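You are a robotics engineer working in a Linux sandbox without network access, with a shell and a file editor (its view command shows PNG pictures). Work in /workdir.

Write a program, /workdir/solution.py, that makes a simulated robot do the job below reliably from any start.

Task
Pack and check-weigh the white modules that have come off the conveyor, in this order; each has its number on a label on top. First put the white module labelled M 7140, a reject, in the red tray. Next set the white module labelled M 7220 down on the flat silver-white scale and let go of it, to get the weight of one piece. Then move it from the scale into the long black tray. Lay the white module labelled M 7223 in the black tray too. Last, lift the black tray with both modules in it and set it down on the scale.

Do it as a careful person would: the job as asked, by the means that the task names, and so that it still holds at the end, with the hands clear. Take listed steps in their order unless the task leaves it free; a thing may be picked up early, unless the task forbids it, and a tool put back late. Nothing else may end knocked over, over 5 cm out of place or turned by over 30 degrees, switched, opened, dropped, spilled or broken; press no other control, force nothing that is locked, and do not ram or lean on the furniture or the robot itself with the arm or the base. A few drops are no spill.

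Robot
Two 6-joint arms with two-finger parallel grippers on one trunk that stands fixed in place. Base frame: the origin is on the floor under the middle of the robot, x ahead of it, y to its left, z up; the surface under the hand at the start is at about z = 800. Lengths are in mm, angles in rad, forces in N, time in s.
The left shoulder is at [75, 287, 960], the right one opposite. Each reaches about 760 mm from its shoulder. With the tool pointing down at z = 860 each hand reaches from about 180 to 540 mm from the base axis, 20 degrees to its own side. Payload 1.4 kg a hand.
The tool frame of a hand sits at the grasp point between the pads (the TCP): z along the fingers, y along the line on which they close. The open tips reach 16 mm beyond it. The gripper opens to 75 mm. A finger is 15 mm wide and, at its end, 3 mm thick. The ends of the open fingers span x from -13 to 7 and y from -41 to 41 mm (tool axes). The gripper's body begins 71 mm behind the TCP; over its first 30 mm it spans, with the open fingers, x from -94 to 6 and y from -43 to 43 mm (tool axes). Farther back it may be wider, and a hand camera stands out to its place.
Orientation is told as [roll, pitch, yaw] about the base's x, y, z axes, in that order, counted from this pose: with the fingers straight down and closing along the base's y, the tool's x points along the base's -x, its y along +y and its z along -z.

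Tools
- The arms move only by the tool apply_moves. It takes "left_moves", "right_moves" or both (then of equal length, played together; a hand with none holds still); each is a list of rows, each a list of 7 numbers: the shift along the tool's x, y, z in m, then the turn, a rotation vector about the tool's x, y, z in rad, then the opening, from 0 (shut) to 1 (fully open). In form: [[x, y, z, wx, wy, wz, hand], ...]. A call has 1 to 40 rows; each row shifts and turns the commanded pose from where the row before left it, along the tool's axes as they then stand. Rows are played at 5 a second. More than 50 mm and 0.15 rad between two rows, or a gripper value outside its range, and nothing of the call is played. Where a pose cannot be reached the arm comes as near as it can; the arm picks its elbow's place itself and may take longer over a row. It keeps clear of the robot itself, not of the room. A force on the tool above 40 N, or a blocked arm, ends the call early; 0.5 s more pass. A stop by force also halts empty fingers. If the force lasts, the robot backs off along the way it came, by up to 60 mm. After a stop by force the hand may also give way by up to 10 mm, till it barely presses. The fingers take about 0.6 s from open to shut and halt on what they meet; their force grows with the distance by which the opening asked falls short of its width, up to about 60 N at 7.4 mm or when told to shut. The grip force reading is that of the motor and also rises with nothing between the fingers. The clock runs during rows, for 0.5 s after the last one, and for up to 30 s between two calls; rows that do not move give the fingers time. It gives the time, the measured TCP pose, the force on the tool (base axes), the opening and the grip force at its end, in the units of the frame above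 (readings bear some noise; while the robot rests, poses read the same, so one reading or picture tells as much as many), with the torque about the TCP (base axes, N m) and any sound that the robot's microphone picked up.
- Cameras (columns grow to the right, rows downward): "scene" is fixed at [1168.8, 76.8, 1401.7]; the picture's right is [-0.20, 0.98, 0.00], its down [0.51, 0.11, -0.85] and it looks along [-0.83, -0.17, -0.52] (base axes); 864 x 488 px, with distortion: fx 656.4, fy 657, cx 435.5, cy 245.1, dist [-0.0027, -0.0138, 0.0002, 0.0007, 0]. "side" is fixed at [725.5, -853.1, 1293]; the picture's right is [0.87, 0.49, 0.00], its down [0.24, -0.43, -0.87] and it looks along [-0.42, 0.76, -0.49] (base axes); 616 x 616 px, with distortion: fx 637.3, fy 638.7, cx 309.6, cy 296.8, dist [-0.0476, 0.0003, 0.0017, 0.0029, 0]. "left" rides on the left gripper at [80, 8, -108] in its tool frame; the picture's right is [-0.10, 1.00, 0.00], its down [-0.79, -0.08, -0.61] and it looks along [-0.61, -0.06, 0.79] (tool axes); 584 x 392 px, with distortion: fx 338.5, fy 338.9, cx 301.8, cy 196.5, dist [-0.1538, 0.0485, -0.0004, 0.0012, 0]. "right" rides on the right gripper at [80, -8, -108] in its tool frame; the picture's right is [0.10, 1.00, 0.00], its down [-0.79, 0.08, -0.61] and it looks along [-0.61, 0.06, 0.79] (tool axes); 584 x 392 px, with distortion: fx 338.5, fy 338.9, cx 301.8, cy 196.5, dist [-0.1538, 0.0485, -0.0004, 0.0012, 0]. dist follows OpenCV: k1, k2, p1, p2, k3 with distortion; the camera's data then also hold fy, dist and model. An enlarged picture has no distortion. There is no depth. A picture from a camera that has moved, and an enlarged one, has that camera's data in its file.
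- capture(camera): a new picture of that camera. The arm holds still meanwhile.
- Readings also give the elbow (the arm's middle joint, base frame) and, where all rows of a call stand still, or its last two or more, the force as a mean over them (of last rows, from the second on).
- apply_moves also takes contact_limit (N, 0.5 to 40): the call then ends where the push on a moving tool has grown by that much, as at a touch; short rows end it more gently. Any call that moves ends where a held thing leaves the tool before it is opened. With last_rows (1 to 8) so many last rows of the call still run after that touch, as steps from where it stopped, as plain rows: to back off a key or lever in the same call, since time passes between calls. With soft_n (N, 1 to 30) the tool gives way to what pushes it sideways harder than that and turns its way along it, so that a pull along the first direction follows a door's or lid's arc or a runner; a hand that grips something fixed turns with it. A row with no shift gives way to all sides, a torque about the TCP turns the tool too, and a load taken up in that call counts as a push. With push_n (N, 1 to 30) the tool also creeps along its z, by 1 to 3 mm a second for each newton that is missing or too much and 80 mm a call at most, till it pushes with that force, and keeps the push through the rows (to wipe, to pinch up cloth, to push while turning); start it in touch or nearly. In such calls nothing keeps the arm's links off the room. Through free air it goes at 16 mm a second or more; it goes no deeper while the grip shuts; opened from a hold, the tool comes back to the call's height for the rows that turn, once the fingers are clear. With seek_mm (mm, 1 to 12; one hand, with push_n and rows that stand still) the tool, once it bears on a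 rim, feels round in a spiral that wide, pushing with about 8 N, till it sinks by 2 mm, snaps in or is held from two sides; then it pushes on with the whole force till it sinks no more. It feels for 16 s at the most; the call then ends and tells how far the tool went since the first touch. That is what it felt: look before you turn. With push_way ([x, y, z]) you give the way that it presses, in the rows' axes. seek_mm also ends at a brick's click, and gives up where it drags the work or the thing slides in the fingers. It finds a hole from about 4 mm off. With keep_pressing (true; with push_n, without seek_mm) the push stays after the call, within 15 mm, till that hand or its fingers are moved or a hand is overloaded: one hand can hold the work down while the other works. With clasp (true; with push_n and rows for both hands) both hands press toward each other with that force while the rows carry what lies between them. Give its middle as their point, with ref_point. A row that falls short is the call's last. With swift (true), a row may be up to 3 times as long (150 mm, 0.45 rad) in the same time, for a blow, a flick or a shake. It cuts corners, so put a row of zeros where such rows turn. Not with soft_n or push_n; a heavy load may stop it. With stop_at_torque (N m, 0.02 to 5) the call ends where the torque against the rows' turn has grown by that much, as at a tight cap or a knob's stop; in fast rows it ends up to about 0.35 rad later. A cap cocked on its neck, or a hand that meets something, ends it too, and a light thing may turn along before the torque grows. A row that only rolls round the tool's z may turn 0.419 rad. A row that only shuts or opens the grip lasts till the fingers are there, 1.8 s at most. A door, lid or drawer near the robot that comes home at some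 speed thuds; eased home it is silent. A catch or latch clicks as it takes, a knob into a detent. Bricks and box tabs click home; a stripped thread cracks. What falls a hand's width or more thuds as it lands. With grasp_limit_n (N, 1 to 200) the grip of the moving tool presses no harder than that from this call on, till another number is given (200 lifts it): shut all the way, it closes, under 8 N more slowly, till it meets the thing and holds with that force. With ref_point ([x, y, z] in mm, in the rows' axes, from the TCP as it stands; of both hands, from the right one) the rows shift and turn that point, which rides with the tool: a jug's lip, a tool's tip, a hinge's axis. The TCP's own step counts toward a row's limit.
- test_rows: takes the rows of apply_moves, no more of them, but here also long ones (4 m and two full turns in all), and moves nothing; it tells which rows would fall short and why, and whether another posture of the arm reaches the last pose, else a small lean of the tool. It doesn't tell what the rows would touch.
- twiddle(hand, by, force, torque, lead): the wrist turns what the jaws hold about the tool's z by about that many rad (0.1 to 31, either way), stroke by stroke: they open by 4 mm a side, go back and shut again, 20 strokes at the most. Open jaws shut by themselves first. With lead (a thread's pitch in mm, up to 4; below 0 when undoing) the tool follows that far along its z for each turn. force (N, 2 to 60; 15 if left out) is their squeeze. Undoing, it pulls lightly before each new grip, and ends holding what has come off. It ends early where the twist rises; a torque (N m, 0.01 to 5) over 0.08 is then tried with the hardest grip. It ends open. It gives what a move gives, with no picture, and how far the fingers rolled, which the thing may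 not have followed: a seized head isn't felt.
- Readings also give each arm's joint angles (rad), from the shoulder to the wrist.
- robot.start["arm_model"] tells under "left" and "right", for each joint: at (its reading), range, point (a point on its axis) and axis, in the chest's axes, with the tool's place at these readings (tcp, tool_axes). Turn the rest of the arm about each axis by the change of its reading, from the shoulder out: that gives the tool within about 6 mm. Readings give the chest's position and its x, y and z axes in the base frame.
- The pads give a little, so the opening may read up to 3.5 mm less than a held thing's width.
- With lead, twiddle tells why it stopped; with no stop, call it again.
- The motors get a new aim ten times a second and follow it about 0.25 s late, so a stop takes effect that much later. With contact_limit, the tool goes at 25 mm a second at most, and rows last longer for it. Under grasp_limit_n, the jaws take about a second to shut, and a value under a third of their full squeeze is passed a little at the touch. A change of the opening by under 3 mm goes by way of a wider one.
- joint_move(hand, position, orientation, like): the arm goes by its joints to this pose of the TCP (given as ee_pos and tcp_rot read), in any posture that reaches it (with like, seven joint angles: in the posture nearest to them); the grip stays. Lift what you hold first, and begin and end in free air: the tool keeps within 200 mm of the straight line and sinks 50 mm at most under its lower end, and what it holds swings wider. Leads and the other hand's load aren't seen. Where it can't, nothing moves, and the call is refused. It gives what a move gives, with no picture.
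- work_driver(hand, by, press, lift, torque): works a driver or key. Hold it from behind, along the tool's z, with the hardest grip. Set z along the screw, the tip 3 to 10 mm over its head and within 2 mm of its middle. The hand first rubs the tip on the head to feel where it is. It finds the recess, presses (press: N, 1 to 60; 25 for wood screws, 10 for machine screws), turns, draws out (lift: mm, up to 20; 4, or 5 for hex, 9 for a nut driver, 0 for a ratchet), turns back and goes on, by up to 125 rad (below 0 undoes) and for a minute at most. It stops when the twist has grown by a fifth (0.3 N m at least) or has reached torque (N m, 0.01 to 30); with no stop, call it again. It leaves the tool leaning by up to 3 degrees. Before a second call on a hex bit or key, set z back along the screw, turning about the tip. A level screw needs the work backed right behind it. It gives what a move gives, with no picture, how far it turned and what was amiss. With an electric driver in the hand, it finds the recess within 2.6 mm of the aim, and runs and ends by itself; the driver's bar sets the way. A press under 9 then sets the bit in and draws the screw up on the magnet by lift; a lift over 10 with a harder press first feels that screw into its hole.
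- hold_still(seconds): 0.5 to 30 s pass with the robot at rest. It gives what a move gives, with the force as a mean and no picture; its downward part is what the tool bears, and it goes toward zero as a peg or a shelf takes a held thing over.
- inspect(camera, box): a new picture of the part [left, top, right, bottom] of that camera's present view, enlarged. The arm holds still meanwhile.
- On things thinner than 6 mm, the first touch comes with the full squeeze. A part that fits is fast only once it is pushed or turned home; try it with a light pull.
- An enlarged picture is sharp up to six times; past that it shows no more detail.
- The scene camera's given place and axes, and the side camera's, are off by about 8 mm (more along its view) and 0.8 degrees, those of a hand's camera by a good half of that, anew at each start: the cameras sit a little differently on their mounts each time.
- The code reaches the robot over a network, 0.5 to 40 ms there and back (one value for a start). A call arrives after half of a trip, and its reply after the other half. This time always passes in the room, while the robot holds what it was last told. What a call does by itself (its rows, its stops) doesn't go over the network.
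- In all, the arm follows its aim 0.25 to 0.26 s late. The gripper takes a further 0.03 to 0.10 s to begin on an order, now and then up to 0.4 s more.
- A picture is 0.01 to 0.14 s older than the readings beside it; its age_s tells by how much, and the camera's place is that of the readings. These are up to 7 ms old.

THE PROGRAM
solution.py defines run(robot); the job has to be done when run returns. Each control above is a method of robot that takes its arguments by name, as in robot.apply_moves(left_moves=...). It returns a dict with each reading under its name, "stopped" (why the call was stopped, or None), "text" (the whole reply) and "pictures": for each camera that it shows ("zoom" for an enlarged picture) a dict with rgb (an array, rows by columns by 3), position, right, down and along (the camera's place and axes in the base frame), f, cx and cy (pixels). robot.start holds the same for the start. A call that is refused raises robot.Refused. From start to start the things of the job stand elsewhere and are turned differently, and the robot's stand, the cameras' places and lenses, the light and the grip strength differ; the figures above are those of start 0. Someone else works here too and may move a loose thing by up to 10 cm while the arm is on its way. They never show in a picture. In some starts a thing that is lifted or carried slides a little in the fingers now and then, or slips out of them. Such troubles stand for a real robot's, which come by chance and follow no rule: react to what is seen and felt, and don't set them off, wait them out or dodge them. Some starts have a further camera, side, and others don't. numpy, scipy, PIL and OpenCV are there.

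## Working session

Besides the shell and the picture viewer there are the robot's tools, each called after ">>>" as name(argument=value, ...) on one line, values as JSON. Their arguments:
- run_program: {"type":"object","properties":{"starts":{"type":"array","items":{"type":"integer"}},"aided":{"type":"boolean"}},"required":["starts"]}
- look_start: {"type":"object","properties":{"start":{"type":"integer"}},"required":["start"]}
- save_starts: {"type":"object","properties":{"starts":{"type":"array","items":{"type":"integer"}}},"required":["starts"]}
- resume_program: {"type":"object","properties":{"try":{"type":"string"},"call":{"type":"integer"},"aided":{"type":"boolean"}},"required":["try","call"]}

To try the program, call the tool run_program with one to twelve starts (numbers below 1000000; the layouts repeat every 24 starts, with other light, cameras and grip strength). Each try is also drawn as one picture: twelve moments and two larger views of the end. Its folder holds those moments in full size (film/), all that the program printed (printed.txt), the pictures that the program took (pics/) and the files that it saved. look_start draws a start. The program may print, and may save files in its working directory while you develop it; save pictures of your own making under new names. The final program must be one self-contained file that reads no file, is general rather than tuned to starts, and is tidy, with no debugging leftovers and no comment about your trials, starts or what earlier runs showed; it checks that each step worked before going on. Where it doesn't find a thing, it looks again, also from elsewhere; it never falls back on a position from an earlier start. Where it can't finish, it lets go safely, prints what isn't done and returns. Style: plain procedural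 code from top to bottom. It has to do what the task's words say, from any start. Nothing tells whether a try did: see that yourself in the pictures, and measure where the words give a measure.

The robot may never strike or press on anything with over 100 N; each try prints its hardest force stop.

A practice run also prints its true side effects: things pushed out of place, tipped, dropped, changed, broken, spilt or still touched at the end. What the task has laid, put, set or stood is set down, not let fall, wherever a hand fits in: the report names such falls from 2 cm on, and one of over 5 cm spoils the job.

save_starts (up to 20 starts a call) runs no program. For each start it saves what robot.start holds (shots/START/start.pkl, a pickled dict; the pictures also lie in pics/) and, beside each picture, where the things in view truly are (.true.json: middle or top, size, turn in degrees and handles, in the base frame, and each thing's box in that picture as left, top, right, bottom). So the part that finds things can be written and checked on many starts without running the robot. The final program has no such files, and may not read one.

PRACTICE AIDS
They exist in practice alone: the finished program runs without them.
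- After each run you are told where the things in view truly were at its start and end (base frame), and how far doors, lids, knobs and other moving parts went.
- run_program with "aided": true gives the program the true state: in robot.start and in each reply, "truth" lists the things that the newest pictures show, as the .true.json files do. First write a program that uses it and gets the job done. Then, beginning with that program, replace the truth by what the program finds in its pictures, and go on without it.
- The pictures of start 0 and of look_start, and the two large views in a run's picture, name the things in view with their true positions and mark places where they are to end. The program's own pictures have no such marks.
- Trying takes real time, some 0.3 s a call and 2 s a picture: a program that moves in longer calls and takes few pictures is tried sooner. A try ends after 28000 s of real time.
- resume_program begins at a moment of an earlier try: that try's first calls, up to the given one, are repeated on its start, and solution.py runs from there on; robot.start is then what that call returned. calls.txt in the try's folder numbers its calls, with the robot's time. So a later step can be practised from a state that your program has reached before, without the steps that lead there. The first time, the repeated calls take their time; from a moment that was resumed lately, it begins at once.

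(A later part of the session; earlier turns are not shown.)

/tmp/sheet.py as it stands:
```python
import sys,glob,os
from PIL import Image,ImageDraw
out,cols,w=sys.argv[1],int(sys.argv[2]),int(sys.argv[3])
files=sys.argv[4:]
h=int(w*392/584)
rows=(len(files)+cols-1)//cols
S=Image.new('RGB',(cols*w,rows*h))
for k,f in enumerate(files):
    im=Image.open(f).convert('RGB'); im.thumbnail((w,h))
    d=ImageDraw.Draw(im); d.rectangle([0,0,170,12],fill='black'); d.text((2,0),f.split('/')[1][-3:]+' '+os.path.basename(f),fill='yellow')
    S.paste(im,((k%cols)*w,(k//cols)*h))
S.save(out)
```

View /workdir/pics/s124.png

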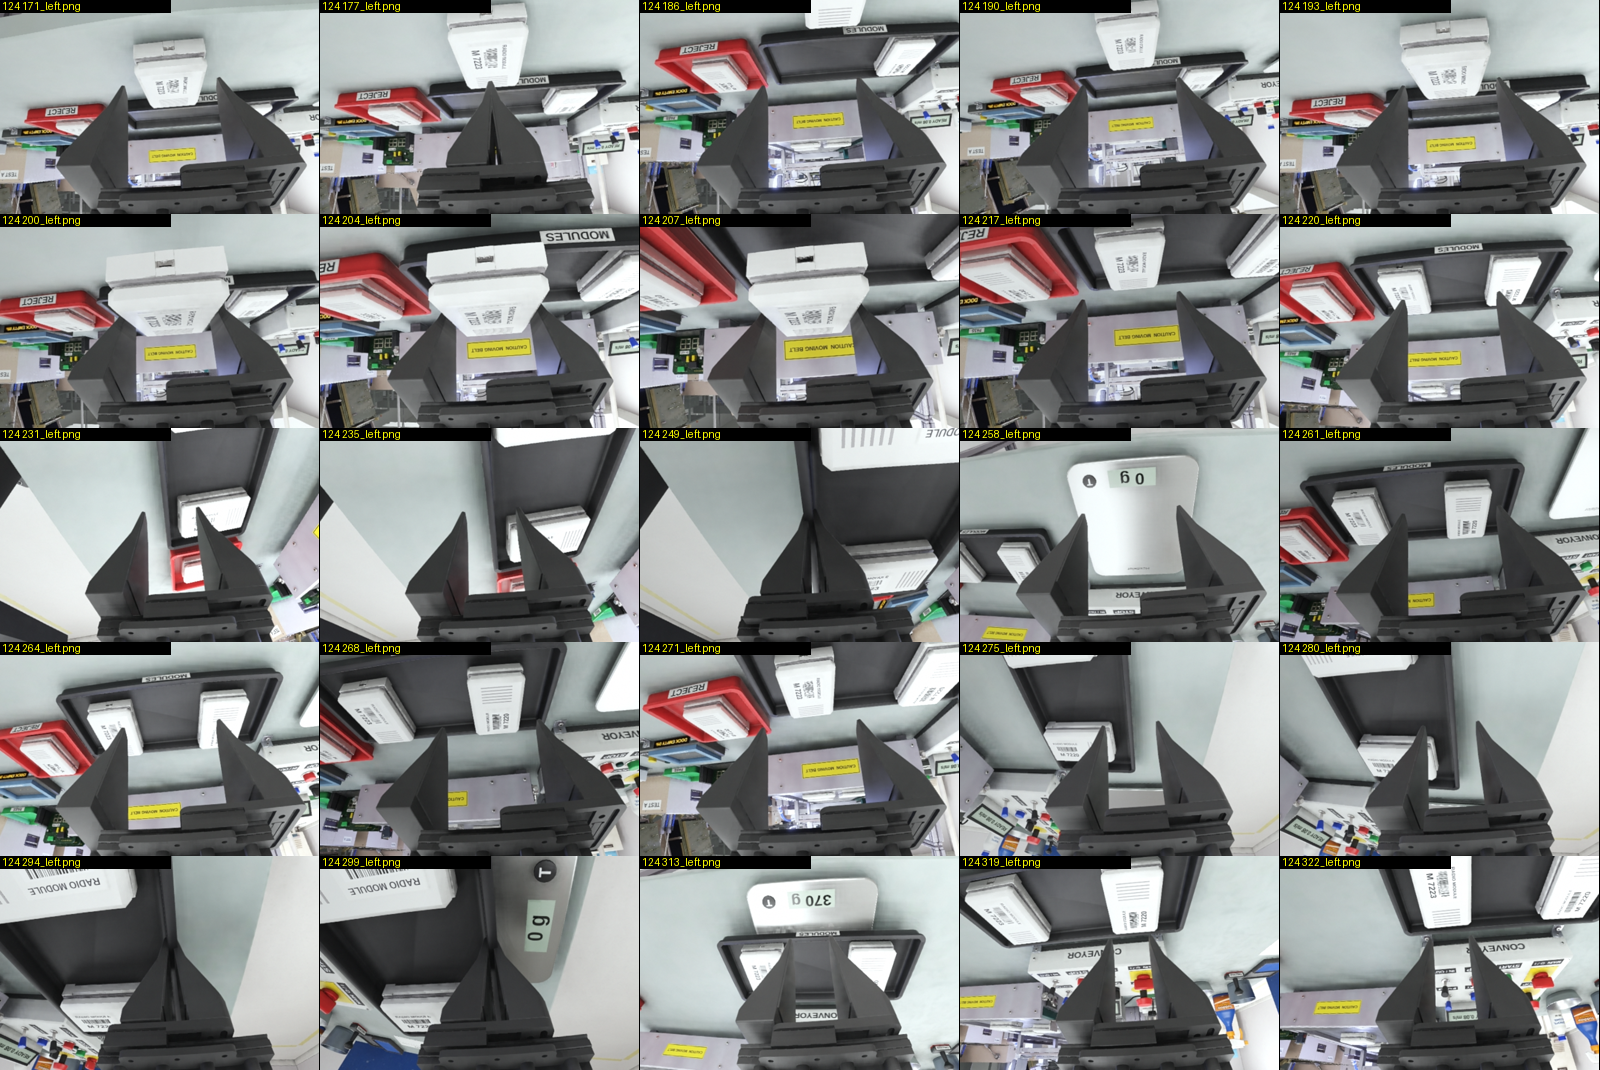

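View /workdir/pics/s126.png

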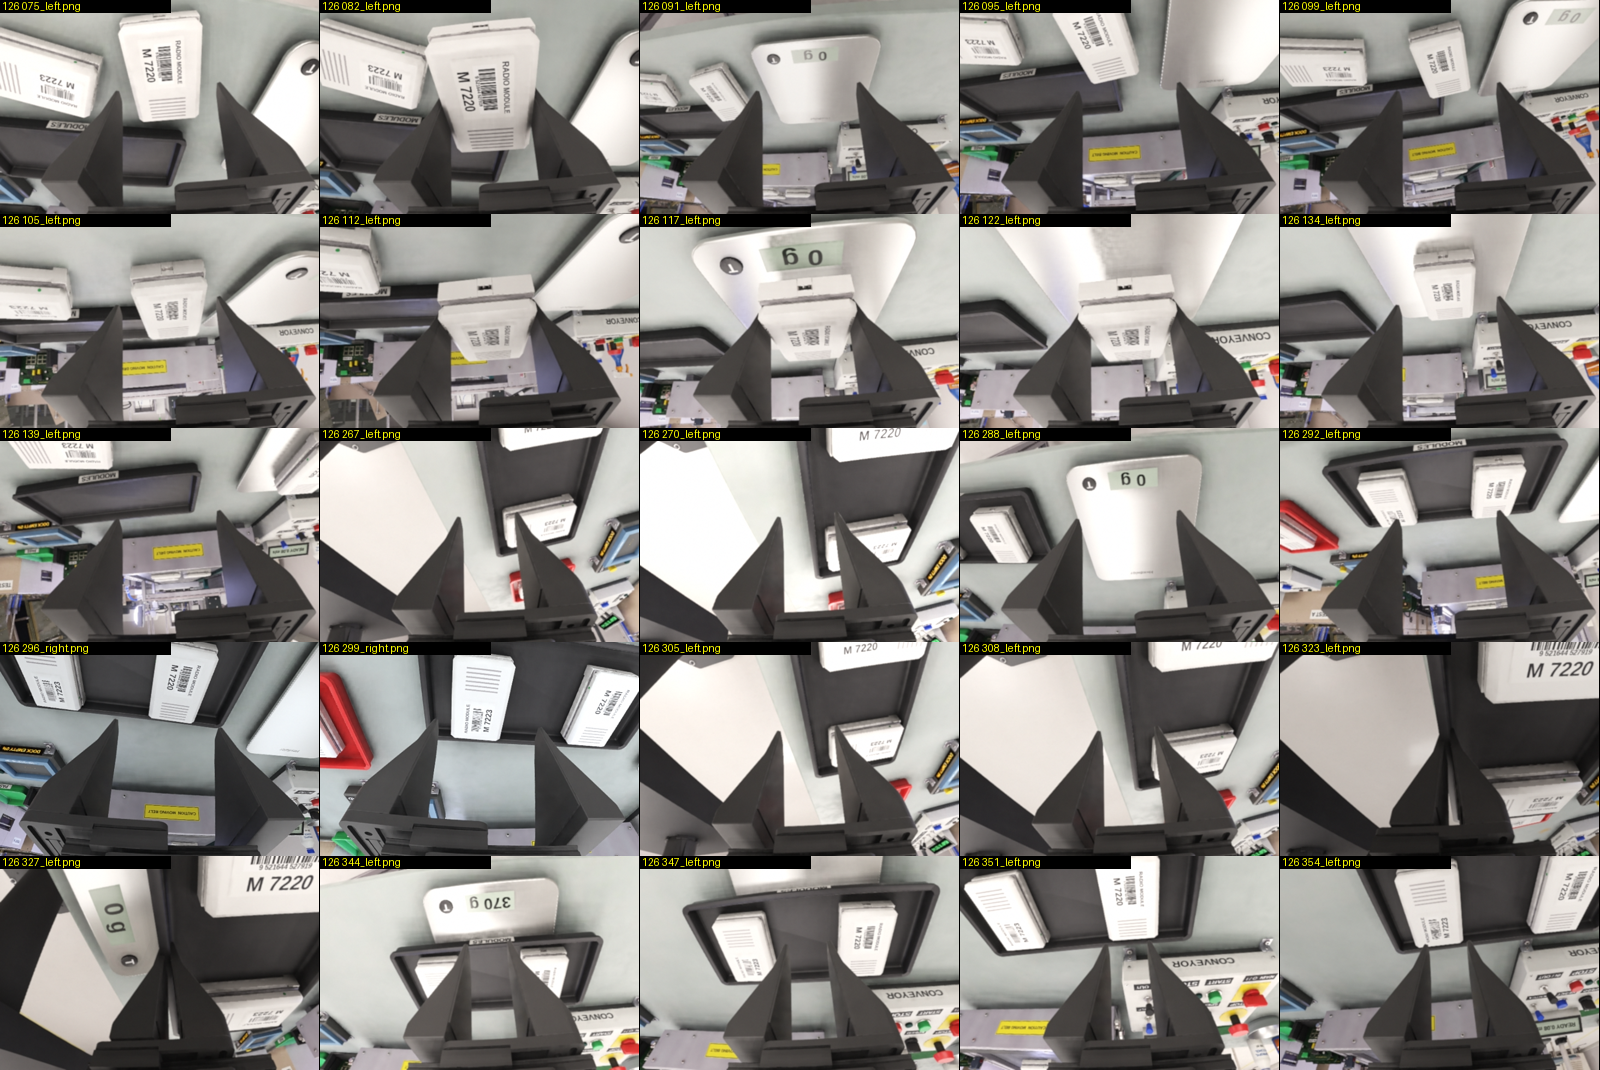

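```bash
cd /workdir && pick(){ ls runs/022_start$1/pics/*_$2.png | sed -n "$3p"; }
python3 /tmp/sheet.py pics/s3.png 6 265 $(pick 134 left 3,8) $(pick 136 left 3,8) $(pick 138 right 3,8)
python3 /tmp/sheet.py pics/ends.png 4 380 $(for s in 121 124 126 128 130 132 134 136 138 139 140 143; do ls runs/022_start$s/film/11_*.png; done)
grep -c . solution.py; grep -n -E "^import|^from" solution.py; grep -h -c "NOT done" runs/02[12]_start*/printed.txt | sort | uniq -c
```

```text
1218
2:from itertools import product
3:from math import atan2, cos, pi, radians, sin
4:from types import SimpleNamespace
6:import cv2
7:import numpy as np
     24 0
```

View /workdir/pics/s3.png

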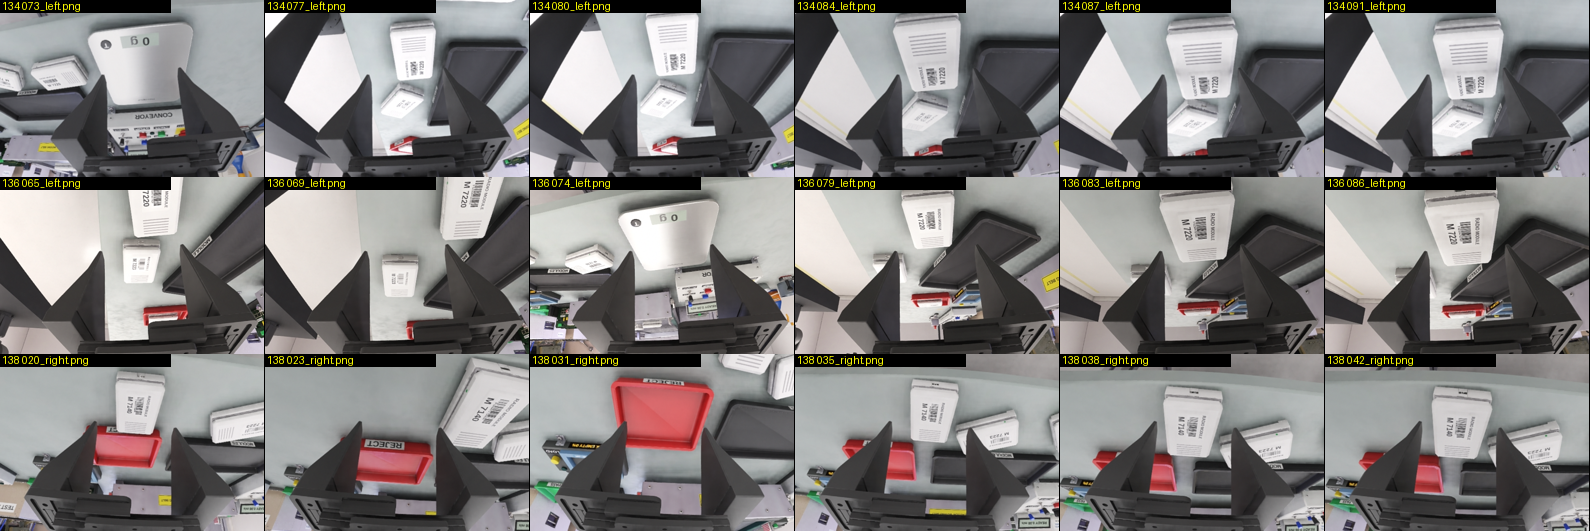

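View /workdir/pics/ends.png

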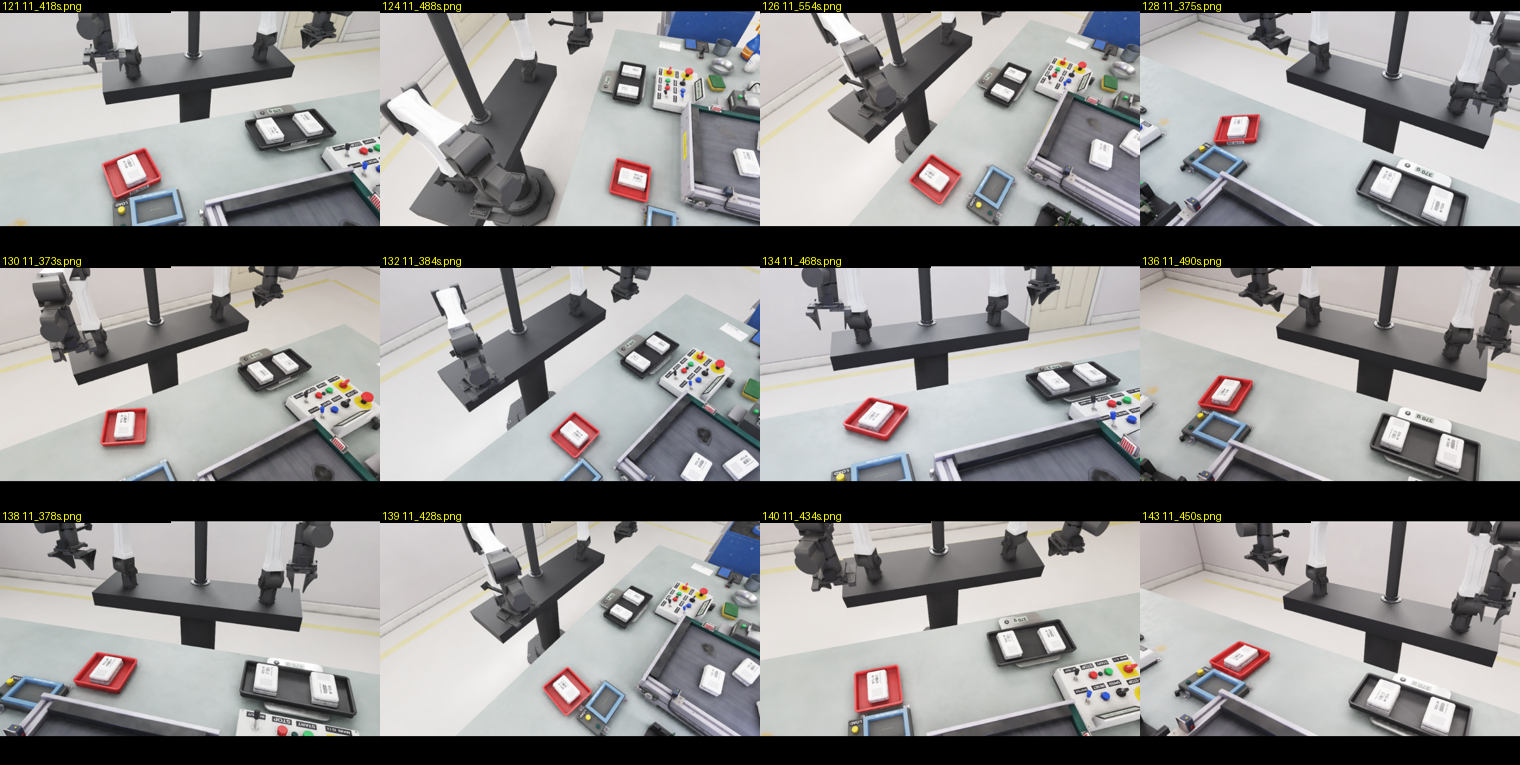

